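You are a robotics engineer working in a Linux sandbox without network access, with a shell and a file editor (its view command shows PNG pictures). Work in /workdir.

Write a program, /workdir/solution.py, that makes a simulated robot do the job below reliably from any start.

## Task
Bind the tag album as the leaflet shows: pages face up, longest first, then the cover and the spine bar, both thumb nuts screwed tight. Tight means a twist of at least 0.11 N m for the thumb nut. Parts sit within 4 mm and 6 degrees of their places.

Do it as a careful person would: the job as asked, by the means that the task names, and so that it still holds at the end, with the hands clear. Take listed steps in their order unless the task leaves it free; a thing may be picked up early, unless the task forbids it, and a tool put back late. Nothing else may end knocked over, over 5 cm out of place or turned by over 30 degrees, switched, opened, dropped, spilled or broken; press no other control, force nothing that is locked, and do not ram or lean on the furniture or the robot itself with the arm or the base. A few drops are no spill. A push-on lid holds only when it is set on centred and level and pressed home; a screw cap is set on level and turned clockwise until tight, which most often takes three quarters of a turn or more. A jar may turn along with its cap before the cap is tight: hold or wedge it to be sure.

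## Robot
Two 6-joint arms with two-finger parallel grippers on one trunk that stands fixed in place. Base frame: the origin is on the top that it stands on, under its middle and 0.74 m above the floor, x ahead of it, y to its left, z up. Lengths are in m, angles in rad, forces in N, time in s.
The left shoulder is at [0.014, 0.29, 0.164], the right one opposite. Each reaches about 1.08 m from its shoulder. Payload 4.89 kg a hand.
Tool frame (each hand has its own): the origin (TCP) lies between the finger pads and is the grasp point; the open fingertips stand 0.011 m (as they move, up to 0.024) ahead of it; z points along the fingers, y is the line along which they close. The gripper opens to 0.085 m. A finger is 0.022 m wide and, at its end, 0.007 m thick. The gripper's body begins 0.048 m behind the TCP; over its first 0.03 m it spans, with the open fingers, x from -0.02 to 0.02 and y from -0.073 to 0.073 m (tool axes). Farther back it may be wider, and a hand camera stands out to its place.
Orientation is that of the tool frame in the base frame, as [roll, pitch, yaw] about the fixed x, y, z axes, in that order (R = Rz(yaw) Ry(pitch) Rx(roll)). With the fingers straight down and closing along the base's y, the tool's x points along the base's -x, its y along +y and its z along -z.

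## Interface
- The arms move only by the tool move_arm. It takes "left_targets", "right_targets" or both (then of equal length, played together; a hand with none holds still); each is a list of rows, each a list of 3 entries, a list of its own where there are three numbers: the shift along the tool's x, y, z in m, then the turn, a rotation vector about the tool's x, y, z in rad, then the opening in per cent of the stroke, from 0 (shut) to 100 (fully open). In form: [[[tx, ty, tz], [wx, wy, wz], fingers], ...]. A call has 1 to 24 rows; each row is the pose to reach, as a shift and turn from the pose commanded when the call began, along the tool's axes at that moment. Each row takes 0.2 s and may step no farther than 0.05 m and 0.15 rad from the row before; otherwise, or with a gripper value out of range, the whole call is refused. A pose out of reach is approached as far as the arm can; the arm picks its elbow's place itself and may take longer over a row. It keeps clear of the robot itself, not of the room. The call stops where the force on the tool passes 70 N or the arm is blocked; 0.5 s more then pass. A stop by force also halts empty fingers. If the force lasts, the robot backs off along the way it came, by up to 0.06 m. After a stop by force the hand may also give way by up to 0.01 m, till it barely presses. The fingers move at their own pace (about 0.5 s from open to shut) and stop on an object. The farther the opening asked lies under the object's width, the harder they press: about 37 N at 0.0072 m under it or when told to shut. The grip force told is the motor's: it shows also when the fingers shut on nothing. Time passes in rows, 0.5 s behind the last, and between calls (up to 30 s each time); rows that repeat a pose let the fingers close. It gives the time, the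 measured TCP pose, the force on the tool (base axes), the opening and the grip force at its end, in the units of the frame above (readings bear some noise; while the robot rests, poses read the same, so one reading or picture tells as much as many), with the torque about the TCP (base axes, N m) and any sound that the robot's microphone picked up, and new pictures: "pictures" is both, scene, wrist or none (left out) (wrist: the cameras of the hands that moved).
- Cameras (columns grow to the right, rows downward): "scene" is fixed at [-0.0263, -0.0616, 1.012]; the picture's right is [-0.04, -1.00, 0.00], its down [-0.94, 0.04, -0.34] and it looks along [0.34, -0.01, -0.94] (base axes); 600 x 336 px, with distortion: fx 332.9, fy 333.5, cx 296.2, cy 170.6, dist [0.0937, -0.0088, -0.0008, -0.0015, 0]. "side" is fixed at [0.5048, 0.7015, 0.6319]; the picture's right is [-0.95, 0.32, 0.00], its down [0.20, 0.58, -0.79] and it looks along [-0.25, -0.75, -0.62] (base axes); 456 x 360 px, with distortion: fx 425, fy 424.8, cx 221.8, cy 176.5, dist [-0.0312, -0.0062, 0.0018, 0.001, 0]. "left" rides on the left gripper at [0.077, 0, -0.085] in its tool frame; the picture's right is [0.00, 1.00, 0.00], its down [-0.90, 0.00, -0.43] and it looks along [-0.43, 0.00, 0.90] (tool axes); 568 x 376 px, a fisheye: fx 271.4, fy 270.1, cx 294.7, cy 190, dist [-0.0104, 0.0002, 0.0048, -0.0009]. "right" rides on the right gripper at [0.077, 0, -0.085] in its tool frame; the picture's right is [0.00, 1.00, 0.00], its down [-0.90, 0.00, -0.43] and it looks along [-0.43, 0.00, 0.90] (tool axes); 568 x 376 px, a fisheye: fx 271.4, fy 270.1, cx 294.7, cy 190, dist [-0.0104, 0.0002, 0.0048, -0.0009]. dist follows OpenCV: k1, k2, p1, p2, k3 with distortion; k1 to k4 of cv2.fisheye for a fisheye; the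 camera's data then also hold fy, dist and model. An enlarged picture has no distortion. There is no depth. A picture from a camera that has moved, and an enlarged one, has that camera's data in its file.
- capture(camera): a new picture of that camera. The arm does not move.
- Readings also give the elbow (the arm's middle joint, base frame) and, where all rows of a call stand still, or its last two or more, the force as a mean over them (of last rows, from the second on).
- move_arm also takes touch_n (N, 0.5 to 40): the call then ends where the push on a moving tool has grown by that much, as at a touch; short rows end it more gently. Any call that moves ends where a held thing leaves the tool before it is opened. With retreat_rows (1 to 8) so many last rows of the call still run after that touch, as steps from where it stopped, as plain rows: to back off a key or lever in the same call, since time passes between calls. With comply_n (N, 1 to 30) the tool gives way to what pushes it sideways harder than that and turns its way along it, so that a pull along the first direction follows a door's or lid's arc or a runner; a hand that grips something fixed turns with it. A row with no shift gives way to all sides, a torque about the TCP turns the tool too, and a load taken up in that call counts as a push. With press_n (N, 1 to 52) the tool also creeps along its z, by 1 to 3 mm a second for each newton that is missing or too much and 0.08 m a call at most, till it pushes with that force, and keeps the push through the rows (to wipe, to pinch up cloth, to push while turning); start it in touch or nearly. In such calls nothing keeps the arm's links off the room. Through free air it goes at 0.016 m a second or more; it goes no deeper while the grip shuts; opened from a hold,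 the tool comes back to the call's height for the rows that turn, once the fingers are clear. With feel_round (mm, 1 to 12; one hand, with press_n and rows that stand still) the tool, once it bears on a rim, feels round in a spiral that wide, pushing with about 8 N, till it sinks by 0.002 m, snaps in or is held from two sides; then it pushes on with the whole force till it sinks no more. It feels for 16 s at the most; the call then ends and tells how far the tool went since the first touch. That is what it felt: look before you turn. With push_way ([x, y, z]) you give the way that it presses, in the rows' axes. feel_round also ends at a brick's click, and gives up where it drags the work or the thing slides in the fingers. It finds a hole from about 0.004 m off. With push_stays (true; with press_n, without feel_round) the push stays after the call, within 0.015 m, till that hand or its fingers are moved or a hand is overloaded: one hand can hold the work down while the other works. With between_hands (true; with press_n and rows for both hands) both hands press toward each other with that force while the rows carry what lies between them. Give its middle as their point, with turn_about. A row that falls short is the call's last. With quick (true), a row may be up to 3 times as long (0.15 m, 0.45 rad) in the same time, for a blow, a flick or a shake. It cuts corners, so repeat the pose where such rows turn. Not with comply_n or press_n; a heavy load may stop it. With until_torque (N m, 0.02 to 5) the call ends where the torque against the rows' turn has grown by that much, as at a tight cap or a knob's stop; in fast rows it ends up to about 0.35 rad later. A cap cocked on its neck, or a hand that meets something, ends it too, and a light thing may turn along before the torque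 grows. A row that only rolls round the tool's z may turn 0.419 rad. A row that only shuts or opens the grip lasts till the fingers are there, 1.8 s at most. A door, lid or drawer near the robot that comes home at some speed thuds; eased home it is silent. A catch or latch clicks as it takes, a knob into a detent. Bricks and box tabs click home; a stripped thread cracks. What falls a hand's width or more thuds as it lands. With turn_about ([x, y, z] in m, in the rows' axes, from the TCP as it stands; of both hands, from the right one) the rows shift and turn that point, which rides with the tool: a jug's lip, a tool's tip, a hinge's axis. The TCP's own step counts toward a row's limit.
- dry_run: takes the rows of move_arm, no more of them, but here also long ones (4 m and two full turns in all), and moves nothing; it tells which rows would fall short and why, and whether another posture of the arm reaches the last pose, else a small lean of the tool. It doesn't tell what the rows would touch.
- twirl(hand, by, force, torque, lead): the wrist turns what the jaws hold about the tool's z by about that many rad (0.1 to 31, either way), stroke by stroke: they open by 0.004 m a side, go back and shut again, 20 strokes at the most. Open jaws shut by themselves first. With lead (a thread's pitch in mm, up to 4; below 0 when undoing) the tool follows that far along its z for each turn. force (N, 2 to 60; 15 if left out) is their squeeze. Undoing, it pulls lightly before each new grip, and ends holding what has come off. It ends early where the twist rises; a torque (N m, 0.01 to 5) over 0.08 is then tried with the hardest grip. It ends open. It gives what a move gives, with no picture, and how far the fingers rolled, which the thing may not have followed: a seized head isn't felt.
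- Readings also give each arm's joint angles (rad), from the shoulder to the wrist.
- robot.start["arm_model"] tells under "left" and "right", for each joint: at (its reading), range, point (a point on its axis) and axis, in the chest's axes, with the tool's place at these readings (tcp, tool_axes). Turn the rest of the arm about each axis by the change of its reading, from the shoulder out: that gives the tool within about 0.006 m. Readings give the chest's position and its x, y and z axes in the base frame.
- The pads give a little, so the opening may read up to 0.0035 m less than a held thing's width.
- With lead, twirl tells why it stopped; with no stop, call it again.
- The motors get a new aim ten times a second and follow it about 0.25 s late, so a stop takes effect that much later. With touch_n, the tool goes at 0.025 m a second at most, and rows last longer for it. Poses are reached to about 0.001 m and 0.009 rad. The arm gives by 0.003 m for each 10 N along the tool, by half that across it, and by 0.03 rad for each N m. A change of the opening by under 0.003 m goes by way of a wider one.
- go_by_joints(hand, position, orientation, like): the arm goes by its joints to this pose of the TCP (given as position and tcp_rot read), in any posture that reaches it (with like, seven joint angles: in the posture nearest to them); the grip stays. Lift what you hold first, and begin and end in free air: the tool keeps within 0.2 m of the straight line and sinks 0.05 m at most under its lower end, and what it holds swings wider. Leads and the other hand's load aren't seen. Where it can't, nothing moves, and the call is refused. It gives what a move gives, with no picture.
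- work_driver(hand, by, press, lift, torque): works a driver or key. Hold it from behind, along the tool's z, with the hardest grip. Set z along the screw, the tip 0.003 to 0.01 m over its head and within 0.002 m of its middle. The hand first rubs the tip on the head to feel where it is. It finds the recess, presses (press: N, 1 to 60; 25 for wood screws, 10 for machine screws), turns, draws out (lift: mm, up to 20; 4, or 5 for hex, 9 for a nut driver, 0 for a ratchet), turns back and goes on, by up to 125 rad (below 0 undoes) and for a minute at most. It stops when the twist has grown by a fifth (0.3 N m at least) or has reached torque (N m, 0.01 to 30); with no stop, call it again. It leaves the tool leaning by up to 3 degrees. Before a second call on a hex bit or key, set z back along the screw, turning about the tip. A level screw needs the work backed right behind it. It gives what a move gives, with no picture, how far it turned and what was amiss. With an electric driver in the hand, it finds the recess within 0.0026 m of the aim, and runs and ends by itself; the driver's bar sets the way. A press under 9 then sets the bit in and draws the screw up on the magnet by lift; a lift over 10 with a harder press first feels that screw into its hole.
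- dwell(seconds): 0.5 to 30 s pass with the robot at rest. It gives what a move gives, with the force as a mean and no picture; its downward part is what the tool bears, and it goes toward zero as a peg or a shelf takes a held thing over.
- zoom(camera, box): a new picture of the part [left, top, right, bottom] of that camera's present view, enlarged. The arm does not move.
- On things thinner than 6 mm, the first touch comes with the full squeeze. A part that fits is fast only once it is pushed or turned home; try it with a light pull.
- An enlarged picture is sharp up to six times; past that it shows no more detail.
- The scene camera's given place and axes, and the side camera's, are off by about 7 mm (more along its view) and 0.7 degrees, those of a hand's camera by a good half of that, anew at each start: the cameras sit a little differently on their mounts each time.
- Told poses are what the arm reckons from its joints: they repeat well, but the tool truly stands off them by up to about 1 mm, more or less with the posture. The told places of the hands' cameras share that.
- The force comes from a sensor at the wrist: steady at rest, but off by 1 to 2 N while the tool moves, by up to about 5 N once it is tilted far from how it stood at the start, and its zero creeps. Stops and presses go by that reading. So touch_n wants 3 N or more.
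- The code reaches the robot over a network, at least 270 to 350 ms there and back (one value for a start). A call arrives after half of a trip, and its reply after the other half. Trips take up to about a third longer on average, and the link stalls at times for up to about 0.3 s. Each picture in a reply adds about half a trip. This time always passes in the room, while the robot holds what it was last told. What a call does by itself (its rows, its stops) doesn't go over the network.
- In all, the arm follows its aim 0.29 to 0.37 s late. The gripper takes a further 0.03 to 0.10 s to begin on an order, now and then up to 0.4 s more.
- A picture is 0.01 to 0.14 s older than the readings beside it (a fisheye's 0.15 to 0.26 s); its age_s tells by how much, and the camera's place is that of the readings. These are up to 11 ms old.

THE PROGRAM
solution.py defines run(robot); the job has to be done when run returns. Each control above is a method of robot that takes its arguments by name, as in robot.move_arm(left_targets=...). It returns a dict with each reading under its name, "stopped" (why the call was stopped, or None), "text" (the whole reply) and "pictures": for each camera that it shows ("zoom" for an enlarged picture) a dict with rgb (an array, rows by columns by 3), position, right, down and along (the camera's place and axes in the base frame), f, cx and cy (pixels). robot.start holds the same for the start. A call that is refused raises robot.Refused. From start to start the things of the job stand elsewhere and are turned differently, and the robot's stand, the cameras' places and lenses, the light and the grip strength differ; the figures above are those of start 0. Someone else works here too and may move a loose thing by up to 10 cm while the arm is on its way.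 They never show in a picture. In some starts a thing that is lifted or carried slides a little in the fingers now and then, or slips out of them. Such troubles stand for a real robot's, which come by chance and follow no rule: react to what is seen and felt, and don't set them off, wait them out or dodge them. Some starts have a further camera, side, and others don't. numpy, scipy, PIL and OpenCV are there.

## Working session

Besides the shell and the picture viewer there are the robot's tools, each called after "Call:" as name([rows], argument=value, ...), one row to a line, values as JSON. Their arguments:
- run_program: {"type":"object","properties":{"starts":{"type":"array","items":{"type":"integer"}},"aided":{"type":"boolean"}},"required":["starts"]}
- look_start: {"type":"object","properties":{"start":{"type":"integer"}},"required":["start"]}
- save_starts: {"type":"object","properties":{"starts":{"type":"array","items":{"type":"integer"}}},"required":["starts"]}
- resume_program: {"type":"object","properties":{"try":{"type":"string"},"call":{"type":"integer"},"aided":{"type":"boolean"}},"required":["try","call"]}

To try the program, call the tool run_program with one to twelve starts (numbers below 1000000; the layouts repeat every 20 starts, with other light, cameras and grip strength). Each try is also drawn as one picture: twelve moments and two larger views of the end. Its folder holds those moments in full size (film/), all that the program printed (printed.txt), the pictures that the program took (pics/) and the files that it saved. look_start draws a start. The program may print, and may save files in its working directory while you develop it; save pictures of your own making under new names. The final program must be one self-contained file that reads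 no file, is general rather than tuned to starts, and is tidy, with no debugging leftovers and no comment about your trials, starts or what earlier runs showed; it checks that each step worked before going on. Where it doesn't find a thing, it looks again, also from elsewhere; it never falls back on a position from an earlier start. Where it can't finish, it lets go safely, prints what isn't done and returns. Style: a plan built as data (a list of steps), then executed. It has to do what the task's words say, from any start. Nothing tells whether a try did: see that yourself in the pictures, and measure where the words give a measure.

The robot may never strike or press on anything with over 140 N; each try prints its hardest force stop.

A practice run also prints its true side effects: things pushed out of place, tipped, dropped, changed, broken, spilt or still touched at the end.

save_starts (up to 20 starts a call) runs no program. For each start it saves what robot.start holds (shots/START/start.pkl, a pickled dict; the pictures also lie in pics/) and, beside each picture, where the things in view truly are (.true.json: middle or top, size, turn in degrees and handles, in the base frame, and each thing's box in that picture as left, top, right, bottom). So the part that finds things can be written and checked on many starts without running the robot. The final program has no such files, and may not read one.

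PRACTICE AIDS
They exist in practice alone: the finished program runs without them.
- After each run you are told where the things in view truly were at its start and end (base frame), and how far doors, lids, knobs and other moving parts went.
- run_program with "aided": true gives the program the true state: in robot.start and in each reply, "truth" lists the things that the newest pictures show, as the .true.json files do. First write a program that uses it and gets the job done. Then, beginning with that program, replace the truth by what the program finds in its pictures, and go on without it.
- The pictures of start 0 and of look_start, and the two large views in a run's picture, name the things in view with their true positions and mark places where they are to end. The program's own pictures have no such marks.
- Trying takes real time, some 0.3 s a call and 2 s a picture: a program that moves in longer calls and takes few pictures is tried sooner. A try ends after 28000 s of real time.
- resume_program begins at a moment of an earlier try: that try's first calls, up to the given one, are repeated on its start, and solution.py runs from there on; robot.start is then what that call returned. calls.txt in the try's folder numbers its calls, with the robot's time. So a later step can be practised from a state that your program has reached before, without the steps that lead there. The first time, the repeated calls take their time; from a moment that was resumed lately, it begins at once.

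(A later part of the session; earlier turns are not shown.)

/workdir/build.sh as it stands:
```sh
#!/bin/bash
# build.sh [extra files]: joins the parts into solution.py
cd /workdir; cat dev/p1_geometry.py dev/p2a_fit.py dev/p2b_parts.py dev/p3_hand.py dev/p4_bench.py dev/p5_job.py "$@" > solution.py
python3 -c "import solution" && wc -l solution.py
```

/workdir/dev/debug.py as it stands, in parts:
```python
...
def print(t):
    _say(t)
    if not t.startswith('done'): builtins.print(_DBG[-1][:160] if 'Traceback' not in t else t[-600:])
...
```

Call:
run_program(starts=[100,101,102,103,104,105,106,107,108,109,110,111], aided=false)

```text
start 100: the program ran to its end; ended at 958 s after 418 calls; force stops 0; side effects: none; picture: runs/026_start100/film.png
truly, at the start (base frame, m): album page middle [0.205, -0.17, 0.019], turned -90.0 degrees; album page middle [0.305, 0.26, 0.019], turned -90.0 degrees; album page middle [0.405, -0.17, 0.019], turned -90.0 degrees; album page middle [0.205, 0.26, 0.019], turned -90.0 degrees; album page middle [0.305, -0.17, 0.019], turned -90.0 degrees; album page middle [0.405, 0.26, 0.019], turned -90.0 degrees; album cover middle [0.39, 0.045, 0.019], turned -90.0 degrees; spine bar middle [0.195, 0.095, 0.019], turned 0.0 degrees; thumb nut middle [0.057, 0.08, 0.007], turned 95.0 degrees; thumb nut middle [0.221, -0.05, 0.015], turned 7.0 degrees; tag album leaflet middle [0.57, 0.045, 0.133], turned -90.0 degrees; green paper pad middle [0.585, -0.3, 0.008], turned -89.0 degrees; orange paper pad middle [0.585, -0.47, 0.013], turned -89.0 degrees; tag album board middle [0.305, 0.045, 0.009], turned -90.0 degrees; white paper pad middle [0.585, 0.39, 0.015], turned -91.0 degrees; album back middle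 [0.275, 0.045, 0.031], turned -90.0 degrees
truly, at the end (base frame, m): album page middle [0.276, 0.051, 0.016], turned -90.0 degrees; album page middle [0.276, 0.056, 0.02], turned -90.0 degrees; album page middle [0.276, 0.061, 0.024], turned -90.0 degrees; album page middle [0.276, 0.066, 0.028], turned -90.0 degrees; album page middle [0.276, 0.071, 0.032], turned -90.0 degrees; album page middle [0.276, 0.076, 0.036], turned -90.0 degrees; album cover middle [0.276, 0.08, 0.04], turned -90.0 degrees; spine bar middle [0.276, 0.119, 0.044], turned -90.0 degrees; thumb nut middle [0.258, 0.119, 0.053], turned -97.0 degrees; thumb nut middle [0.294, 0.119, 0.053], turned -22.0 degrees; green paper pad middle [0.585, -0.3, 0.008], turned -89.0 degrees; tag album leaflet middle [0.57, 0.045, 0.133], turned -90.0 degrees; tag album board middle [0.305, 0.045, 0.009], turned -90.0 degrees; album back middle [0.275, 0.046, 0.031], turned -90.0 degrees; orange paper pad middle [0.585, -0.47, 0.013], turned -89.0 degrees
done: make room for one hand to work
done: calibrate the right hand's camera
done: find the parts
done: measure the back with the right hand
done: calibrate the left hand's camera
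done: measure the back with the left hand
done: put page 1 on the posts
done: put page 2 on the posts
done: put page 3 on the posts
done: put page 4 on the posts
done: put page 5 on the posts
done: put page 6 on the posts
done: put the cover on
done: put the spine bar on
done: screw the first nut tight
done: screw the second nut tight
done: check the first nut again
done: take the hand away

start 101: the program ran to its end; ended at 891 s after 399 calls; force stops 0; side effects: none; picture: runs/026_start101/film.png
truly, at the start (base frame, m): album page middle [0.255, -0.12, 0.019], turned -90.0 degrees; album page middle [0.355, 0.31, 0.019], turned -90.0 degrees; album page middle [0.455, -0.12, 0.019], turned -90.0 degrees; album page middle [0.255, 0.31, 0.019], turned -90.0 degrees; album page middle [0.355, -0.12, 0.019], turned -90.0 degrees; album page middle [0.455, 0.31, 0.019], turned -90.0 degrees; album cover middle [0.44, 0.095, 0.019], turned -90.0 degrees; spine bar middle [0.245, 0.145, 0.019], turned 0.0 degrees; thumb nut middle [0.134, -0.035, 0.007], turned 129.0 degrees; thumb nut middle [0.161, -0.108, 0.007], turned -83.0 degrees; tag album leaflet middle [0.62, 0.095, 0.133], turned -90.0 degrees; tag album board middle [0.355, 0.095, 0.009], turned -90.0 degrees; album back middle [0.325, 0.095, 0.031], turned -90.0 degrees; green paper pad middle [0.635, -0.25, 0.008], turned -89.0 degrees; white paper pad middle [0.635, 0.44, 0.015], turned -91.0 degrees; orange paper pad middle [0.635, -0.42, 0.013], turned -89.0 degrees
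truly, at the end (base frame, m): album page middle [0.327, 0.1, 0.016], turned -89.0 degrees; album page middle [0.326, 0.105, 0.02], turned -89.0 degrees; album page middle [0.327, 0.11, 0.024], turned -89.0 degrees; album page middle [0.327, 0.115, 0.028], turned -89.0 degrees; album page middle [0.327, 0.12, 0.032], turned -89.0 degrees; album page middle [0.327, 0.125, 0.036], turned -89.0 degrees; album cover middle [0.327, 0.13, 0.04], turned -89.0 degrees; spine bar middle [0.326, 0.168, 0.044], turned -89.0 degrees; thumb nut middle [0.344, 0.168, 0.053], turned -130.0 degrees; thumb nut middle [0.308, 0.168, 0.053], turned -68.0 degrees; green paper pad middle [0.635, -0.25, 0.008], turned -89.0 degrees; tag album board middle [0.355, 0.095, 0.009], turned -90.0 degrees; album back middle [0.325, 0.095, 0.031], turned -90.0 degrees; tag album leaflet middle [0.62, 0.095, 0.133], turned -90.0 degrees; orange paper pad middle [0.635, -0.42, 0.013], turned -89.0 degrees
done: make room for one hand to work
done: calibrate the right hand's camera
done: find the parts
done: measure the back with the right hand
done: calibrate the left hand's camera
done: measure the back with the left hand
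done: put page 1 on the posts
done: put page 2 on the posts
done: put page 3 on the posts
done: put page 4 on the posts
done: put page 5 on the posts
done: put page 6 on the posts
done: put the cover on
done: put the spine bar on
done: screw the first nut tight
trouble (screw the second nut tight): the part slipped out of the fingers
done: screw the second nut tight
done: check the first nut again
done: take the hand away

start 102: the program ran to its end; ended at 939 s after 430 calls; force stops 0; side effects: none; picture: runs/026_start102/film.png
truly, at the start (base frame, m): album page middle [0.255, -0.17, 0.019], turned -90.0 degrees; album page middle [0.355, 0.26, 0.019], turned -90.0 degrees; album page middle [0.455, -0.17, 0.019], turned -90.0 degrees; album page middle [0.255, 0.26, 0.019], turned -90.0 degrees; album page middle [0.355, -0.17, 0.019], turned -90.0 degrees; album page middle [0.455, 0.26, 0.019], turned -90.0 degrees; album cover middle [0.44, 0.045, 0.019], turned -90.0 degrees; spine bar middle [0.245, 0.095, 0.019], turned 0.0 degrees; thumb nut middle [0.263, -0.052, 0.015], turned 60.0 degrees; thumb nut middle [0.23, 0.148, 0.015], turned 175.0 degrees; tag album leaflet middle [0.62, 0.045, 0.133], turned -90.0 degrees; green paper pad middle [0.635, -0.3, 0.008], turned -89.0 degrees; orange paper pad middle [0.635, -0.47, 0.013], turned -89.0 degrees; tag album board middle [0.355, 0.045, 0.009], turned -90.0 degrees; album back middle [0.325, 0.045, 0.031], turned -90.0 degrees; white paper pad middle [0.635, 0.39, 0.015], turned -91.0 degrees
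truly, at the end (base frame, m): album page middle [0.325, 0.051, 0.016], turned -90.0 degrees; album page middle [0.325, 0.056, 0.02], turned -91.0 degrees; album page middle [0.325, 0.061, 0.024], turned -91.0 degrees; album page middle [0.326, 0.066, 0.028], turned -91.0 degrees; album page middle [0.325, 0.071, 0.032], turned -91.0 degrees; album page middle [0.325, 0.076, 0.036], turned -91.0 degrees; album cover middle [0.325, 0.081, 0.04], turned -91.0 degrees; spine bar middle [0.326, 0.119, 0.044], turned -90.0 degrees; thumb nut middle [0.344, 0.119, 0.053], turned 42.0 degrees; thumb nut middle [0.308, 0.119, 0.053], turned 5.0 degrees; tag album board middle [0.355, 0.046, 0.009], turned -90.0 degrees; album back middle [0.325, 0.046, 0.031], turned -90.0 degrees; green paper pad middle [0.635, -0.3, 0.008], turned -89.0 degrees; tag album leaflet middle [0.62, 0.045, 0.133], turned -90.0 degrees
done: make room for one hand to work
done: calibrate the right hand's camera
done: find the parts
done: measure the back with the right hand
done: calibrate the left hand's camera
done: measure the back with the left hand
done: put page 1 on the posts
done: put page 2 on the posts
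done: put page 3 on the posts
done: put page 4 on the posts
done: put page 5 on the posts
done: put page 6 on the posts
done: put the cover on
done: put the spine bar on
done: screw the first nut tight
done: screw the second nut tight
done: check the first nut again
done: take the hand away

start 103: the program ran to its end; ended at 850 s after 366 calls; force stops 0; side effects: none; picture: runs/026_start103/film.png
truly, at the start (base frame, m): album page middle [0.255, -0.12, 0.019], turned -90.0 degrees; album page middle [0.355, 0.31, 0.019], turned -90.0 degrees; album page middle [0.455, -0.12, 0.019], turned -90.0 degrees; album page middle [0.255, 0.31, 0.019], turned -90.0 degrees; album page middle [0.355, -0.12, 0.019], turned -90.0 degrees; album page middle [0.455, 0.31, 0.019], turned -90.0 degrees; album cover middle [0.44, 0.095, 0.019], turned -90.0 degrees; spine bar middle [0.245, 0.145, 0.019], turned 0.0 degrees; thumb nut middle [0.382, 0.074, 0.015], turned -52.0 degrees; thumb nut middle [0.166, 0.039, 0.007], turned 175.0 degrees; tag album leaflet middle [0.62, 0.095, 0.133], turned -90.0 degrees; green paper pad middle [0.635, -0.25, 0.008], turned -90.0 degrees; tag album board middle [0.355, 0.095, 0.009], turned -90.0 degrees; white paper pad middle [0.635, 0.44, 0.015], turned -91.0 degrees; album back middle [0.325, 0.095, 0.031], turned -90.0 degrees; orange paper pad middle [0.635, -0.42, 0.013], turned -89.0 degrees
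truly, at the end (base frame, m): album page middle [0.326, 0.101, 0.016], turned -90.0 degrees; album page middle [0.326, 0.106, 0.02], turned -90.0 degrees; album page middle [0.326, 0.11, 0.024], turned -90.0 degrees; album page middle [0.326, 0.116, 0.028], turned -90.0 degrees; album page middle [0.327, 0.121, 0.032], turned -89.0 degrees; album page middle [0.326, 0.126, 0.036], turned -89.0 degrees; album cover middle [0.326, 0.131, 0.04], turned -89.0 degrees; spine bar middle [0.325, 0.169, 0.044], turned -89.0 degrees; thumb nut middle [0.308, 0.169, 0.053], turned -75.0 degrees; thumb nut middle [0.344, 0.169, 0.053], turned 137.0 degrees; green paper pad middle [0.635, -0.25, 0.008], turned -90.0 degrees; tag album board middle [0.355, 0.095, 0.009], turned -90.0 degrees; album back middle [0.326, 0.096, 0.031], turned -90.0 degrees; tag album leaflet middle [0.62, 0.095, 0.133], turned -90.0 degrees; orange paper pad middle [0.635, -0.42, 0.013], turned -89.0 degrees
done: make room for one hand to work
done: calibrate the right hand's camera
done: find the parts
done: measure the back with the right hand
done: calibrate the left hand's camera
done: measure the back with the left hand
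done: put page 1 on the posts
done: put page 2 on the posts
done: put page 3 on the posts
done: put page 4 on the posts
done: put page 5 on the posts
done: put page 6 on the posts
done: put the cover on
done: put the spine bar on
done: screw the first nut tight
done: screw the second nut tight
done: check the first nut again
done: take the hand away

start 104: the program ran to its end; ended at 940 s after 433 calls; force stops 0; side effects: none; picture: runs/026_start104/film.png
truly, at the start (base frame, m): album page middle [0.255, -0.12, 0.019], turned -90.0 degrees; album page middle [0.355, 0.31, 0.019], turned -90.0 degrees; album page middle [0.455, -0.12, 0.019], turned -90.0 degrees; album page middle [0.255, 0.31, 0.019], turned -90.0 degrees; album page middle [0.355, -0.12, 0.019], turned -90.0 degrees; album page middle [0.455, 0.31, 0.019], turned -90.0 degrees; album cover middle [0.44, 0.095, 0.019], turned -90.0 degrees; spine bar middle [0.245, 0.145, 0.019], turned 0.0 degrees; thumb nut middle [0.146, 0.087, 0.007], turned -102.0 degrees; thumb nut middle [0.213, 0.053, 0.015], turned 6.0 degrees; tag album leaflet middle [0.62, 0.095, 0.133], turned -90.0 degrees; white paper pad middle [0.635, 0.44, 0.015], turned -91.0 degrees; orange paper pad middle [0.635, -0.42, 0.013], turned -89.0 degrees; green paper pad middle [0.635, -0.25, 0.008], turned -89.0 degrees; tag album board middle [0.355, 0.095, 0.009], turned -90.0 degrees; blue paper pad middle [0.635, 0.61, 0.011], turned -91.0 degrees
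truly, at the end (base frame, m): album page middle [0.325, 0.1, 0.016], turned -90.0 degrees; album page middle [0.326, 0.105, 0.02], turned -90.0 degrees; album page middle [0.326, 0.11, 0.024], turned -90.0 degrees; album page middle [0.325, 0.114, 0.028], turned -90.0 degrees; album page middle [0.326, 0.12, 0.032], turned -90.0 degrees; album page middle [0.326, 0.125, 0.036], turned -90.0 degrees; album cover middle [0.325, 0.13, 0.04], turned -90.0 degrees; spine bar middle [0.326, 0.168, 0.044], turned -90.0 degrees; thumb nut middle [0.344, 0.168, 0.053], turned -144.0 degrees; thumb nut middle [0.308, 0.168, 0.053], turned 96.0 degrees; green paper pad middle [0.635, -0.25, 0.008], turned -89.0 degrees; tag album board middle [0.355, 0.095, 0.009], turned -90.0 degrees; album back middle [0.325, 0.095, 0.031], turned -90.0 degrees; tag album leaflet middle [0.62, 0.095, 0.133], turned -90.0 degrees; orange paper pad middle [0.635, -0.42, 0.013], turned -89.0 degrees
done: make room for one hand to work
done: calibrate the right hand's camera
done: find the parts
done: measure the back with the right hand
done: calibrate the left hand's camera
done: measure the back with the left hand
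done: put page 1 on the posts
done: put page 2 on the posts
done: put page 3 on the posts
done: put page 4 on the posts
done: put page 5 on the posts
done: put page 6 on the posts
done: put the cover on
done: put the spine bar on
trouble (screw the first nut tight): the nut is no longer where it was
done: screw the first nut tight
done: screw the second nut tight
done: check the first nut again
done: take the hand away

start 105: the program ran to its end; ended at 895 s after 411 calls; force stops 0; side effects: none; picture: runs/026_start105/film.png
truly, at the start (base frame, m): album page middle [0.255, -0.12, 0.019], turned -90.0 degrees; album page middle [0.355, 0.31, 0.019], turned -90.0 degrees; album page middle [0.455, -0.12, 0.019], turned -90.0 degrees; album page middle [0.255, 0.31, 0.019], turned -90.0 degrees; album page middle [0.355, -0.12, 0.019], turned -90.0 degrees; album page middle [0.455, 0.31, 0.019], turned -90.0 degrees; album cover middle [0.44, 0.095, 0.019], turned -90.0 degrees; spine bar middle [0.245, 0.145, 0.019], turned 0.0 degrees; thumb nut middle [0.171, -0.082, 0.007], turned 146.0 degrees; thumb nut middle [0.388, 0.004, 0.015], turned 61.0 degrees; tag album leaflet middle [0.62, 0.095, 0.133], turned -90.0 degrees; tag album board middle [0.355, 0.095, 0.009], turned -90.0 degrees; green paper pad middle [0.635, -0.25, 0.008], turned -90.0 degrees; album back middle [0.325, 0.095, 0.031], turned -90.0 degrees; white paper pad middle [0.635, 0.44, 0.015], turned -91.0 degrees; orange paper pad middle [0.635, -0.42, 0.013], turned -89.0 degrees
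truly, at the end (base frame, m): album page middle [0.326, 0.1, 0.016], turned -90.0 degrees; album page middle [0.326, 0.106, 0.02], turned -89.0 degrees; album page middle [0.326, 0.111, 0.024], turned -89.0 degrees; album page middle [0.326, 0.116, 0.028], turned -89.0 degrees; album page middle [0.326, 0.121, 0.032], turned -89.0 degrees; album page middle [0.326, 0.126, 0.036], turned -90.0 degrees; album cover middle [0.325, 0.131, 0.04], turned -90.0 degrees; spine bar middle [0.325, 0.169, 0.044], turned -90.0 degrees; thumb nut middle [0.308, 0.169, 0.053], turned 174.0 degrees; thumb nut middle [0.344, 0.168, 0.053], turned 50.0 degrees; green paper pad middle [0.635, -0.25, 0.008], turned -90.0 degrees; tag album board middle [0.355, 0.095, 0.009], turned -90.0 degrees; album back middle [0.325, 0.095, 0.031], turned -90.0 degrees; tag album leaflet middle [0.62, 0.095, 0.133], turned -90.0 degrees; orange paper pad middle [0.635, -0.42, 0.013], turned -89.0 degrees
done: make room for one hand to work
done: calibrate the right hand's camera
done: find the parts
done: measure the back with the right hand
done: calibrate the left hand's camera
done: measure the back with the left hand
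done: put page 1 on the posts
done: put page 2 on the posts
done: put page 3 on the posts
done: put page 4 on the posts
done: put page 5 on the posts
done: put page 6 on the posts
done: put the cover on
done: put the spine bar on
done: screw the first nut tight
trouble (screw the second nut tight): the fingers have not caught the part
done: screw the second nut tight
done: check the first nut again
done: take the hand away

start 106: the program ran to its end; ended at 782 s after 339 calls; force stops 0; side effects: none; picture: runs/026_start106/film.png
truly, at the start (base frame, m): album page middle [0.255, -0.12, 0.019], turned -90.0 degrees; album page middle [0.355, 0.31, 0.019], turned -90.0 degrees; album page middle [0.455, -0.12, 0.019], turned -90.0 degrees; album page middle [0.255, 0.31, 0.019], turned -90.0 degrees; album page middle [0.355, -0.12, 0.019], turned -90.0 degrees; album page middle [0.455, 0.31, 0.019], turned -90.0 degrees; album cover middle [0.44, 0.095, 0.019], turned -90.0 degrees; spine bar middle [0.245, 0.145, 0.019], turned 0.0 degrees; thumb nut middle [0.156, 0.169, 0.007], turned -85.0 degrees; thumb nut middle [0.185, -0.011, 0.01], turned -40.0 degrees; tag album leaflet middle [0.62, 0.095, 0.133], turned -90.0 degrees; green paper pad middle [0.635, -0.25, 0.008], turned -90.0 degrees; orange paper pad middle [0.635, -0.42, 0.013], turned -89.0 degrees; tag album board middle [0.355, 0.095, 0.009], turned -90.0 degrees; album back middle [0.325, 0.095, 0.031], turned -90.0 degrees; white paper pad middle [0.635, 0.44, 0.015], turned -91.0 degrees
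truly, at the end (base frame, m): album page middle [0.326, 0.101, 0.016], turned -90.0 degrees; album page middle [0.326, 0.106, 0.02], turned -90.0 degrees; album page middle [0.326, 0.111, 0.024], turned -90.0 degrees; album page middle [0.326, 0.116, 0.028], turned -90.0 degrees; album page middle [0.326, 0.121, 0.032], turned -90.0 degrees; album page middle [0.326, 0.126, 0.036], turned -89.0 degrees; album cover middle [0.325, 0.13, 0.04], turned -90.0 degrees; spine bar middle [0.325, 0.169, 0.044], turned -90.0 degrees; thumb nut middle [0.308, 0.169, 0.053], turned -124.0 degrees; thumb nut middle [0.344, 0.169, 0.053], turned 35.0 degrees; green paper pad middle [0.635, -0.25, 0.008], turned -90.0 degrees; tag album board middle [0.355, 0.095, 0.009], turned -90.0 degrees; album back middle [0.326, 0.096, 0.031], turned -90.0 degrees; tag album leaflet middle [0.62, 0.095, 0.133], turned -90.0 degrees; orange paper pad middle [0.635, -0.42, 0.013], turned -89.0 degrees
done: make room for one hand to work
done: calibrate the right hand's camera
done: find the parts
done: measure the back with the right hand
done: calibrate the left hand's camera
done: measure the back with the left hand
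done: put page 1 on the posts
done: put page 2 on the posts
done: put page 3 on the posts
done: put page 4 on the posts
done: put page 5 on the posts
done: put page 6 on the posts
done: put the cover on
done: put the spine bar on
done: screw the first nut tight
done: screw the second nut tight
done: check the first nut again
done: take the hand away

start 107: the program ran to its end; ended at 959 s after 408 calls; force stops 0; side effects: none; picture: runs/026_start107/film.png
truly, at the start (base frame, m): album page middle [0.255, -0.12, 0.019], turned -90.0 degrees; album page middle [0.355, 0.31, 0.019], turned -90.0 degrees; album page middle [0.455, -0.12, 0.019], turned -90.0 degrees; album page middle [0.255, 0.31, 0.019], turned -90.0 degrees; album page middle [0.355, -0.12, 0.019], turned -90.0 degrees; album page middle [0.455, 0.31, 0.019], turned -90.0 degrees; album cover middle [0.44, 0.095, 0.019], turned -90.0 degrees; spine bar middle [0.245, 0.145, 0.019], turned 0.0 degrees; thumb nut middle [0.165, -0.098, 0.007], turned -172.0 degrees; thumb nut middle [0.368, -0.018, 0.015], turned 0.0 degrees; tag album leaflet middle [0.62, 0.095, 0.133], turned -90.0 degrees; orange paper pad middle [0.635, -0.42, 0.013], turned -89.0 degrees; green paper pad middle [0.635, -0.25, 0.008], turned -90.0 degrees; tag album board middle [0.355, 0.095, 0.009], turned -90.0 degrees; album back middle [0.325, 0.095, 0.031], turned -90.0 degrees; white paper pad middle [0.635, 0.44, 0.015], turned -91.0 degrees
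truly, at the end (base frame, m): album page middle [0.325, 0.1, 0.016], turned -90.0 degrees; album page middle [0.326, 0.105, 0.02], turned -90.0 degrees; album page middle [0.325, 0.111, 0.024], turned -90.0 degrees; album page middle [0.326, 0.116, 0.028], turned -90.0 degrees; album page middle [0.325, 0.121, 0.032], turned -90.0 degrees; album page middle [0.325, 0.126, 0.036], turned -90.0 degrees; album cover middle [0.325, 0.131, 0.04], turned -91.0 degrees; spine bar middle [0.326, 0.168, 0.044], turned -90.0 degrees; thumb nut middle [0.308, 0.169, 0.053], turned 138.0 degrees; thumb nut middle [0.344, 0.169, 0.053], turned -39.0 degrees; green paper pad middle [0.635, -0.25, 0.008], turned -90.0 degrees; tag album board middle [0.355, 0.095, 0.009], turned -90.0 degrees; album back middle [0.325, 0.096, 0.031], turned -90.0 degrees; tag album leaflet middle [0.62, 0.095, 0.133], turned -90.0 degrees; orange paper pad middle [0.635, -0.42, 0.013], turned -89.0 degrees
done: make room for one hand to work
done: calibrate the right hand's camera
done: find the parts
done: measure the back with the right hand
done: calibrate the left hand's camera
done: measure the back with the left hand
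done: put page 1 on the posts
done: put page 2 on the posts
done: put page 3 on the posts
done: put page 4 on the posts
done: put page 5 on the posts
done: put page 6 on the posts
done: put the cover on
done: put the spine bar on
done: screw the first nut tight
done: screw the second nut tight
done: check the first nut again
done: take the hand away

start 108: the program ran to its end; ended at 862 s after 386 calls; force stops 0; side effects: none; picture: runs/026_start108/film.png
truly, at the start (base frame, m): album page middle [0.255, -0.12, 0.019], turned -90.0 degrees; album page middle [0.355, 0.31, 0.019], turned -90.0 degrees; album page middle [0.455, -0.12, 0.019], turned -90.0 degrees; album page middle [0.255, 0.31, 0.019], turned -90.0 degrees; album page middle [0.355, -0.12, 0.019], turned -90.0 degrees; album page middle [0.455, 0.31, 0.019], turned -90.0 degrees; album cover middle [0.44, 0.095, 0.019], turned -90.0 degrees; spine bar middle [0.245, 0.145, 0.019], turned 0.0 degrees; thumb nut middle [0.124, 0.032, 0.007], turned -7.0 degrees; thumb nut middle [0.226, 0.091, 0.015], turned -8.0 degrees; tag album leaflet middle [0.62, 0.095, 0.133], turned -90.0 degrees; green paper pad middle [0.635, -0.25, 0.008], turned -90.0 degrees; white paper pad middle [0.635, 0.44, 0.015], turned -91.0 degrees; tag album board middle [0.355, 0.095, 0.009], turned -90.0 degrees; album back middle [0.325, 0.095, 0.031], turned -90.0 degrees; orange paper pad middle [0.635, -0.42, 0.013], turned -89.0 degrees
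truly, at the end (base frame, m): album page middle [0.326, 0.1, 0.016], turned -90.0 degrees; album page middle [0.325, 0.105, 0.02], turned -90.0 degrees; album page middle [0.325, 0.111, 0.024], turned -90.0 degrees; album page middle [0.325, 0.116, 0.028], turned -90.0 degrees; album page middle [0.325, 0.121, 0.032], turned -90.0 degrees; album page middle [0.325, 0.126, 0.036], turned -90.0 degrees; album cover middle [0.325, 0.131, 0.04], turned -91.0 degrees; spine bar middle [0.325, 0.168, 0.044], turned -90.0 degrees; thumb nut middle [0.308, 0.169, 0.053], turned 2.0 degrees; thumb nut middle [0.344, 0.169, 0.053], turned -30.0 degrees; green paper pad middle [0.635, -0.25, 0.008], turned -90.0 degrees; tag album board middle [0.355, 0.095, 0.009], turned -90.0 degrees; album back middle [0.325, 0.096, 0.031], turned -90.0 degrees; tag album leaflet middle [0.62, 0.095, 0.133], turned -90.0 degrees; orange paper pad middle [0.635, -0.42, 0.013], turned -89.0 degrees
done: make room for one hand to work
done: calibrate the right hand's camera
done: find the parts
done: measure the back with the right hand
done: calibrate the left hand's camera
done: measure the back with the left hand
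done: put page 1 on the posts
done: put page 2 on the posts
done: put page 3 on the posts
done: put page 4 on the posts
done: put page 5 on the posts
done: put page 6 on the posts
done: put the cover on
done: put the spine bar on
done: screw the first nut tight
done: screw the second nut tight
done: check the first nut again
done: take the hand away

start 109: the program ran to its end; ended at 953 s after 396 calls; force stops 0; side effects: none; picture: runs/026_start109/film.png
truly, at the start (base frame, m): album page middle [0.205, -0.17, 0.019], turned -90.0 degrees; album page middle [0.305, 0.26, 0.019], turned -90.0 degrees; album page middle [0.405, -0.17, 0.019], turned -90.0 degrees; album page middle [0.205, 0.26, 0.019], turned -90.0 degrees; album page middle [0.305, -0.17, 0.019], turned -90.0 degrees; album page middle [0.405, 0.26, 0.019], turned -90.0 degrees; album cover middle [0.39, 0.045, 0.019], turned -90.0 degrees; spine bar middle [0.195, 0.095, 0.019], turned 0.0 degrees; thumb nut middle [0.248, 0.166, 0.015], turned -37.0 degrees; thumb nut middle [0.089, 0.009, 0.007], turned -154.0 degrees; tag album leaflet middle [0.572, 0.029, 0.133], turned -90.0 degrees; green paper pad middle [0.585, -0.3, 0.008], turned -89.0 degrees; white paper pad middle [0.585, 0.39, 0.015], turned -91.0 degrees; orange paper pad middle [0.585, -0.47, 0.013], turned -89.0 degrees; tag album board middle [0.305, 0.045, 0.009], turned -90.0 degrees; album back middle [0.275, 0.045, 0.031], turned -90.0 degrees
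truly, at the end (base frame, m): album page middle [0.275, 0.051, 0.016], turned -90.0 degrees; album page middle [0.275, 0.056, 0.02], turned -90.0 degrees; album page middle [0.275, 0.061, 0.024], turned -90.0 degrees; album page middle [0.275, 0.066, 0.028], turned -90.0 degrees; album page middle [0.276, 0.071, 0.032], turned -89.0 degrees; album page middle [0.276, 0.076, 0.036], turned -90.0 degrees; album cover middle [0.275, 0.081, 0.04], turned -89.0 degrees; spine bar middle [0.276, 0.119, 0.044], turned -90.0 degrees; thumb nut middle [0.293, 0.119, 0.053], turned -55.0 degrees; thumb nut middle [0.257, 0.119, 0.053], turned -97.0 degrees; tag album leaflet middle [0.572, 0.029, 0.133], turned -90.0 degrees; green paper pad middle [0.585, -0.3, 0.008], turned -89.0 degrees; tag album board middle [0.305, 0.045, 0.009], turned -90.0 degrees; album back middle [0.275, 0.046, 0.031], turned -90.0 degrees; orange paper pad middle [0.585, -0.47, 0.013], turned -89.0 degrees
done: make room for one hand to work
done: calibrate the right hand's camera
done: find the parts
done: measure the back with the right hand
done: calibrate the left hand's camera
done: measure the back with the left hand
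done: put page 1 on the posts
done: put page 2 on the posts
done: put page 3 on the posts
done: put page 4 on the posts
done: put page 5 on the posts
done: put page 6 on the posts
done: put the cover on
done: put the spine bar on
done: screw the first nut tight
done: screw the second nut tight
done: check the first nut again
done: take the hand away

start 110: the program ran to its end; ended at 965 s after 451 calls; force stops 0; side effects: none; picture: runs/026_start110/film.png
truly, at the start (base frame, m): album page middle [0.255, -0.12, 0.019], turned -90.0 degrees; album page middle [0.355, 0.31, 0.019], turned -90.0 degrees; album page middle [0.455, -0.12, 0.019], turned -90.0 degrees; album page middle [0.255, 0.31, 0.019], turned -90.0 degrees; album page middle [0.355, -0.12, 0.019], turned -90.0 degrees; album page middle [0.455, 0.31, 0.019], turned -90.0 degrees; album cover middle [0.44, 0.095, 0.019], turned -90.0 degrees; spine bar middle [0.245, 0.145, 0.019], turned 0.0 degrees; thumb nut middle [0.444, 0.225, 0.015], turned -48.0 degrees; thumb nut middle [0.182, 0.174, 0.009], turned -95.0 degrees; green paper pad middle [0.635, -0.25, 0.008], turned -90.0 degrees; tag album leaflet middle [0.62, 0.095, 0.133], turned -90.0 degrees; orange paper pad middle [0.635, -0.42, 0.013], turned -89.0 degrees; tag album board middle [0.355, 0.095, 0.009], turned -90.0 degrees; album back middle [0.325, 0.095, 0.031], turned -90.0 degrees; white paper pad middle [0.635, 0.44, 0.015], turned -91.0 degrees
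truly, at the end (base frame, m): album page middle [0.326, 0.102, 0.016], turned -90.0 degrees; album page middle [0.326, 0.106, 0.02], turned -89.0 degrees; album page middle [0.327, 0.111, 0.024], turned -89.0 degrees; album page middle [0.327, 0.116, 0.028], turned -89.0 degrees; album page middle [0.326, 0.121, 0.032], turned -89.0 degrees; album page middle [0.326, 0.127, 0.036], turned -90.0 degrees; album cover middle [0.326, 0.132, 0.04], turned -90.0 degrees; spine bar middle [0.326, 0.17, 0.044], turned -90.0 degrees; thumb nut middle [0.308, 0.169, 0.053], turned -74.0 degrees; thumb nut middle [0.344, 0.169, 0.053], turned 113.0 degrees; green paper pad middle [0.635, -0.25, 0.008], turned -90.0 degrees; tag album board middle [0.355, 0.096, 0.009], turned -90.0 degrees; album back middle [0.326, 0.096, 0.031], turned -90.0 degrees; tag album leaflet middle [0.62, 0.095, 0.133], turned -90.0 degrees; orange paper pad middle [0.635, -0.42, 0.013], turned -89.0 degrees
done: make room for one hand to work
done: calibrate the right hand's camera
done: find the parts
done: measure the back with the right hand
done: calibrate the left hand's camera
done: measure the back with the left hand
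done: put page 1 on the posts
done: put page 2 on the posts
done: put page 3 on the posts
done: put page 4 on the posts
done: put page 5 on the posts
done: put page 6 on the posts
done: put the cover on
done: put the spine bar on
done: screw the first nut tight
done: screw the second nut tight
done: check the first nut again
done: take the hand away

start 111: the program ran to its end; ended at 871 s after 375 calls; force stops 0; side effects: none; picture: runs/026_start111/film.png
truly, at the start (base frame, m): album page middle [0.255, -0.12, 0.019], turned -90.0 degrees; album page middle [0.355, 0.31, 0.019], turned -90.0 degrees; album page middle [0.455, -0.12, 0.019], turned -90.0 degrees; album page middle [0.255, 0.31, 0.019], turned -90.0 degrees; album page middle [0.355, -0.12, 0.019], turned -90.0 degrees; album page middle [0.455, 0.31, 0.019], turned -90.0 degrees; album cover middle [0.44, 0.095, 0.019], turned -90.0 degrees; spine bar middle [0.245, 0.145, 0.019], turned 0.0 degrees; thumb nut middle [0.201, 0.014, 0.015], turned 135.0 degrees; thumb nut middle [0.478, -0.012, 0.015], turned 85.0 degrees; tag album leaflet middle [0.62, 0.095, 0.133], turned -90.0 degrees; tag album board middle [0.355, 0.095, 0.009], turned -90.0 degrees; green paper pad middle [0.635, -0.25, 0.008], turned -89.0 degrees; album back middle [0.325, 0.095, 0.031], turned -90.0 degrees; orange paper pad middle [0.635, -0.42, 0.013], turned -89.0 degrees; white paper pad middle [0.635, 0.44, 0.015], turned -91.0 degrees
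truly, at the end (base frame, m): album page middle [0.327, 0.1, 0.016], turned -90.0 degrees; album page middle [0.327, 0.106, 0.02], turned -89.0 degrees; album page middle [0.327, 0.11, 0.024], turned -89.0 degrees; album page middle [0.328, 0.115, 0.028], turned -89.0 degrees; album page middle [0.327, 0.12, 0.032], turned -89.0 degrees; album page middle [0.327, 0.125, 0.036], turned -89.0 degrees; album cover middle [0.327, 0.13, 0.04], turned -89.0 degrees; spine bar middle [0.326, 0.168, 0.044], turned -90.0 degrees; thumb nut middle [0.308, 0.168, 0.053], turned 110.0 degrees; thumb nut middle [0.344, 0.168, 0.053], turned 78.0 degrees; green paper pad middle [0.635, -0.25, 0.008], turned -89.0 degrees; tag album board middle [0.355, 0.095, 0.009], turned -90.0 degrees; album back middle [0.325, 0.095, 0.031], turned -90.0 degrees; tag album leaflet middle [0.62, 0.095, 0.133], turned -90.0 degrees; orange paper pad middle [0.635, -0.42, 0.013], turned -89.0 degrees
done: make room for one hand to work
done: calibrate the right hand's camera
done: find the parts
done: measure the back with the right hand
done: calibrate the left hand's camera
done: measure the back with the left hand
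done: put page 1 on the posts
done: put page 2 on the posts
done: put page 3 on the posts
done: put page 4 on the posts
done: put page 5 on the posts
done: put page 6 on the posts
done: put the cover on
done: put the spine bar on
done: screw the first nut tight
done: screw the second nut tight
done: check the first nut again
done: take the hand away
```

```bash
cd /workdir; ls runs/026_start101 runs/026_start101/film; ls runs/026_start101/pics | wc -l; sed -n '330,400p' runs/026_start101/calls.txt | cut -c1-260
```

```text
runs/026_start101:
calls.txt
film
film.png
pics
printed.txt
solution.py

runs/026_start101/film:
00_0s.png
01_23s.png
02_58s.png
03_84s.png
04_110s.png
05_157s.png
06_198s.png
07_278s.png
08_346s.png
09_479s.png
10_825s.png
11_891s.png
176
330 646.1 s dry_run
331 647.7 s move_arm
332 650.9 s move_arm
333 651.2 s zoom
334 653.0 s move_arm
335 655.0 s move_arm
336 656.8 s move_arm
337 657.9 s move_arm
338 659.5 s move_arm
339 659.9 s zoom
340 660.4 s zoom
341 664.2 s move_arm
342 666.8 s move_arm
343 669.4 s move_arm
344 672.9 s move_arm
345 673.3 s zoom
346 673.9 s zoom
347 675.7 s move_arm
348 677.9 s move_arm
349 747.1 s twirl
350 747.5 s zoom
351 749.0 s move_arm
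352 825.2 s twirl
353 825.6 s zoom
354 828.0 s move_arm
355 831.0 s move_arm
356 832.3 s dwell
357 833.8 s dwell
358 835.1 s dwell
359 836.9 s move_arm
360 838.0 s move_arm
361 839.3 s move_arm
362 840.4 s move_arm
363 841.7 s move_arm
364 842.9 s move_arm
365 844.1 s move_arm
366 845.3 s move_arm
367 846.4 s move_arm
368 847.6 s move_arm
369 848.8 s move_arm
370 850.0 s move_arm
371 851.1 s move_arm
372 852.9 s move_arm
373 854.2 s move_arm
374 855.7 s move_arm
375 856.1 s zoom
376 856.6 s zoom
377 857.2 s zoom
378 859.0 s move_arm
379 861.3 s move_arm
380 864.3 s move_arm
381 865.6 s dwell
382 867.1 s dwell
383 868.6 s dwell
384 870.3 s move_arm
385 871.4 s move_arm
386 872.6 s move_arm
387 873.8 s move_arm
388 874.9 s move_arm
389 876.1 s move_arm
390 877.3 s move_arm
391 878.4 s move_arm
392 879.6 s move_arm
393 880.8 s move_arm
394 882.0 s move_arm
395 883.3 s move_arm
396 884.5 s move_arm
397 886.2 s move_arm
398 887.4 s move_arm
399 890.9 s move_arm
```

View /workdir/runs/026_start101/film.png

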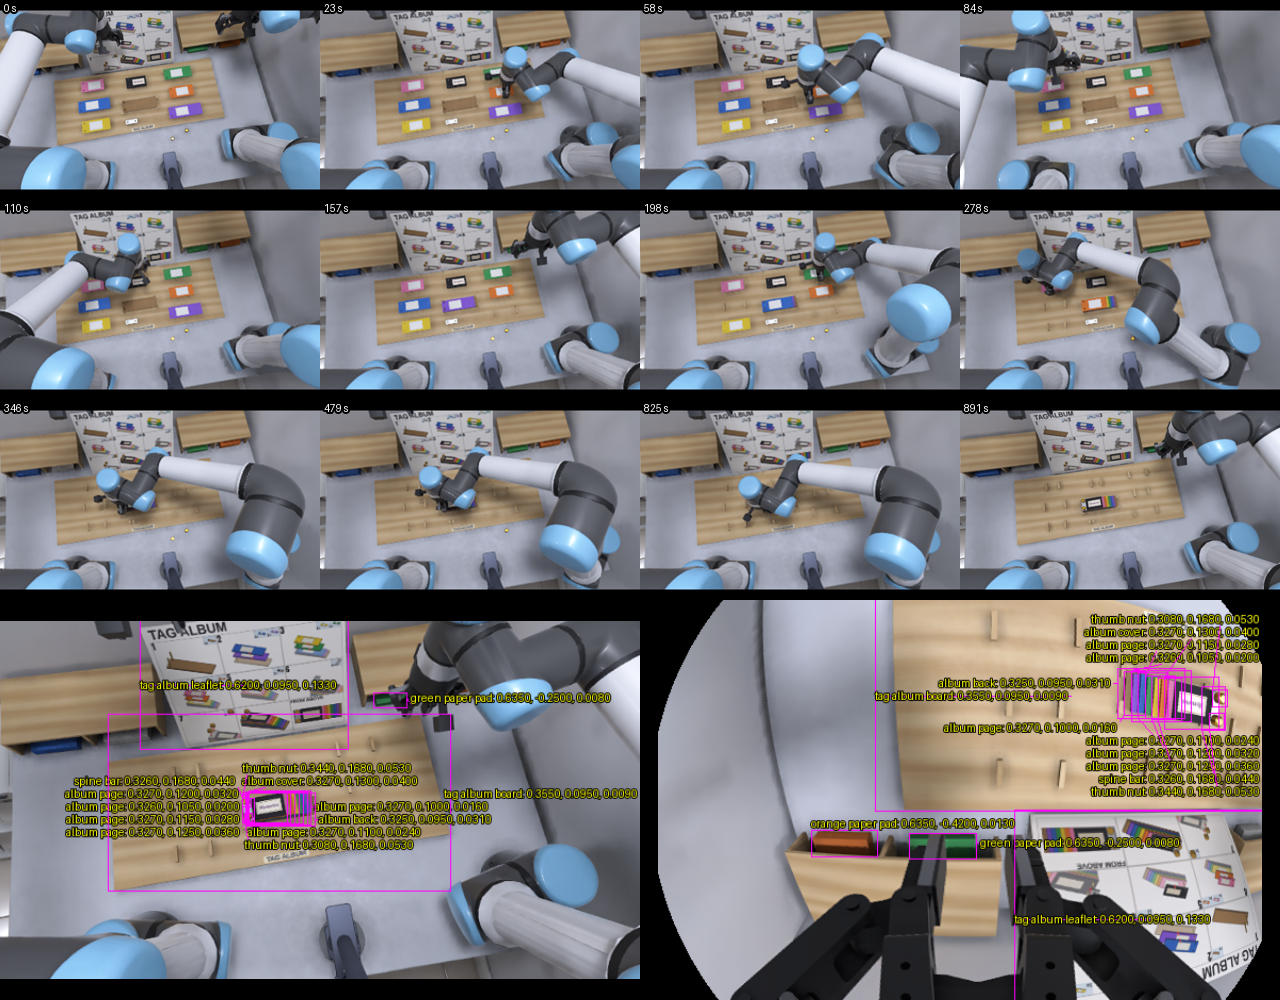

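```bash
cd /workdir && for s in 100 101 102 103 104 105 106 107 108 109 110 111; do python3 - $s <<'E'
import sys,re
L=[l.split()[-1] for l in open(f'/workdir/runs/026_start{sys.argv[1]}/calls.txt')]
s=''.join({'dwell':'d','move_arm':'m','zoom':'z','twirl':'T'}.get(x,'.') for x in L)
print(sys.argv[1],[len(m) for m in re.findall('ddd(m+)',s)], s.count('T'))
E
done; ./build.sh dev/debug.py
```

```text
100 [14, 8, 14, 7, 9] 6
101 [16, 16, 16] 4
102 [14, 16, 14, 16, 16] 6
103 [14, 7, 16, 7] 5
104 [14, 5, 14, 5, 7] 6
105 [6, 15, 6] 4
106 [7, 6, 8] 4
107 [14, 5, 14, 6, 5] 7
108 [16, 14, 16, 16] 5
109 [14, 7, 8, 8] 6
110 [14, 16, 14, 16, 11] 6
111 [14, 6, 14, 5, 7] 6
1735 solution.py
```

Call:
run_program(starts=[101,104,105], aided=true)

```text
start 101: the program ran to its end; ended at 849 s after 374 calls; force stops 0; side effects: none; picture: runs/027_start101/film.png
truly, at the start (base frame, m): album page middle [0.255, -0.12, 0.019], turned -90.0 degrees; album page middle [0.355, 0.31, 0.019], turned -90.0 degrees; album page middle [0.455, -0.12, 0.019], turned -90.0 degrees; album page middle [0.255, 0.31, 0.019], turned -90.0 degrees; album page middle [0.355, -0.12, 0.019], turned -90.0 degrees; album page middle [0.455, 0.31, 0.019], turned -90.0 degrees; album cover middle [0.44, 0.095, 0.019], turned -90.0 degrees; spine bar middle [0.245, 0.145, 0.019], turned 0.0 degrees; thumb nut middle [0.134, -0.035, 0.007], turned 129.0 degrees; thumb nut middle [0.161, -0.108, 0.007], turned -83.0 degrees; tag album leaflet middle [0.62, 0.095, 0.133], turned -90.0 degrees; tag album board middle [0.355, 0.095, 0.009], turned -90.0 degrees; album back middle [0.325, 0.095, 0.031], turned -90.0 degrees; green paper pad middle [0.635, -0.25, 0.008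], turned -89.0 degrees; white paper pad middle [0.635, 0.44, 0.015], turned -91.0 degrees; orange paper pad middle [0.635, -0.42, 0.013], turned -89.0 degrees
truly, at the end (base frame, m): album page middle [0.326, 0.101, 0.016], turned -90.0 degrees; album page middle [0.326, 0.105, 0.02], turned -90.0 degrees; album page middle [0.326, 0.11, 0.024], turned -90.0 degrees; album page middle [0.325, 0.115, 0.028], turned -90.0 degrees; album page middle [0.326, 0.121, 0.032], turned -90.0 degrees; album page middle [0.326, 0.125, 0.036], turned -90.0 degrees; album cover middle [0.326, 0.13, 0.04], turned -90.0 degrees; spine bar middle [0.326, 0.168, 0.044], turned -89.0 degrees; thumb nut middle [0.344, 0.168, 0.053], turned -168.0 degrees; thumb nut middle [0.308, 0.169, 0.053], turned -70.0 degrees; green paper pad middle [0.635, -0.25, 0.008], turned -89.0 degrees; tag album board middle [0.355, 0.095, 0.009], turned -90.0 degrees; album back middle [0.325, 0.095, 0.031], turned -90.0 degrees; tag album leaflet middle [0.62, 0.095, 0.133], turned -90.0 degrees; orange paper pad middle [0.635, -0.42, 0.013], turned -89.0 degrees
last: [849s #374] done: take the hand away

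start 104: the program ran to its end; ended at 862 s after 374 calls; force stops 0; side effects: none; picture: runs/027_start104/film.png
truly, at the start (base frame, m): album page middle [0.255, -0.12, 0.019], turned -90.0 degrees; album page middle [0.355, 0.31, 0.019], turned -90.0 degrees; album page middle [0.455, -0.12, 0.019], turned -90.0 degrees; album page middle [0.255, 0.31, 0.019], turned -90.0 degrees; album page middle [0.355, -0.12, 0.019], turned -90.0 degrees; album page middle [0.455, 0.31, 0.019], turned -90.0 degrees; album cover middle [0.44, 0.095, 0.019], turned -90.0 degrees; spine bar middle [0.245, 0.145, 0.019], turned 0.0 degrees; thumb nut middle [0.146, 0.087, 0.007], turned -102.0 degrees; thumb nut middle [0.213, 0.053, 0.015], turned 6.0 degrees; tag album leaflet middle [0.62, 0.095, 0.133], turned -90.0 degrees; white paper pad middle [0.635, 0.44, 0.015], turned -91.0 degrees; orange paper pad middle [0.635, -0.42, 0.013], turned -89.0 degrees; green paper pad middle [0.635, -0.25, 0.008], turned -89.0 degrees; tag album board middle [0.355, 0.095, 0.009], turned -90.0 degrees; blue paper pad middle [0.635, 0.61, 0.011], turned -91.0 degrees
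truly, at the end (base frame, m): album page middle [0.326, 0.1, 0.016], turned -90.0 degrees; album page middle [0.326, 0.105, 0.02], turned -90.0 degrees; album page middle [0.326, 0.11, 0.024], turned -90.0 degrees; album page middle [0.326, 0.115, 0.028], turned -90.0 degrees; album page middle [0.326, 0.12, 0.032], turned -90.0 degrees; album page middle [0.326, 0.125, 0.036], turned -90.0 degrees; album cover middle [0.326, 0.13, 0.04], turned -89.0 degrees; spine bar middle [0.326, 0.168, 0.044], turned -90.0 degrees; thumb nut middle [0.308, 0.168, 0.053], turned -147.0 degrees; thumb nut middle [0.344, 0.168, 0.053], turned -154.0 degrees; green paper pad middle [0.635, -0.25, 0.008], turned -89.0 degrees; tag album board middle [0.355, 0.095, 0.009], turned -90.0 degrees; album back middle [0.325, 0.095, 0.031], turned -90.0 degrees; tag album leaflet middle [0.62, 0.095, 0.133], turned -90.0 degrees; orange paper pad middle [0.635, -0.42, 0.013], turned -89.0 degrees
last: [862s #374] done: take the hand away

start 105: the program ran to its end; ended at 837 s after 363 calls; force stops 0; side effects: none; picture: runs/027_start105/film.png
truly, at the start (base frame, m): album page middle [0.255, -0.12, 0.019], turned -90.0 degrees; album page middle [0.355, 0.31, 0.019], turned -90.0 degrees; album page middle [0.455, -0.12, 0.019], turned -90.0 degrees; album page middle [0.255, 0.31, 0.019], turned -90.0 degrees; album page middle [0.355, -0.12, 0.019], turned -90.0 degrees; album page middle [0.455, 0.31, 0.019], turned -90.0 degrees; album cover middle [0.44, 0.095, 0.019], turned -90.0 degrees; spine bar middle [0.245, 0.145, 0.019], turned 0.0 degrees; thumb nut middle [0.171, -0.082, 0.007], turned 146.0 degrees; thumb nut middle [0.388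, 0.004, 0.015], turned 61.0 degrees; tag album leaflet middle [0.62, 0.095, 0.133], turned -90.0 degrees; tag album board middle [0.355, 0.095, 0.009], turned -90.0 degrees; green paper pad middle [0.635, -0.25, 0.008], turned -90.0 degrees; album back middle [0.325, 0.095, 0.031], turned -90.0 degrees; white paper pad middle [0.635, 0.44, 0.015], turned -91.0 degrees; orange paper pad middle [0.635, -0.42, 0.013], turned -89.0 degrees
truly, at the end (base frame, m): album page middle [0.326, 0.101, 0.016], turned -90.0 degrees; album page middle [0.326, 0.106, 0.02], turned -90.0 degrees; album page middle [0.326, 0.11, 0.024], turned -90.0 degrees; album page middle [0.325, 0.115, 0.028], turned -90.0 degrees; album page middle [0.326, 0.12, 0.032], turned -90.0 degrees; album page middle [0.326, 0.126, 0.036], turned -90.0 degrees; album cover middle [0.326, 0.131, 0.04], turned -90.0 degrees; spine bar middle [0.325, 0.168, 0.044], turned -90.0 degrees; thumb nut middle [0.308, 0.169, 0.053], turned -175.0 degrees; thumb nut middle [0.344, 0.169, 0.053], turned 39.0 degrees; green paper pad middle [0.635, -0.25, 0.008], turned -90.0 degrees; tag album board middle [0.355, 0.095, 0.009], turned -90.0 degrees; album back middle [0.326, 0.096, 0.031], turned -90.0 degrees; tag album leaflet middle [0.62, 0.095, 0.133], turned -90.0 degrees; orange paper pad middle [0.635, -0.42, 0.013], turned -89.0 degrees
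last: [837s #363] done: take the hand away
```

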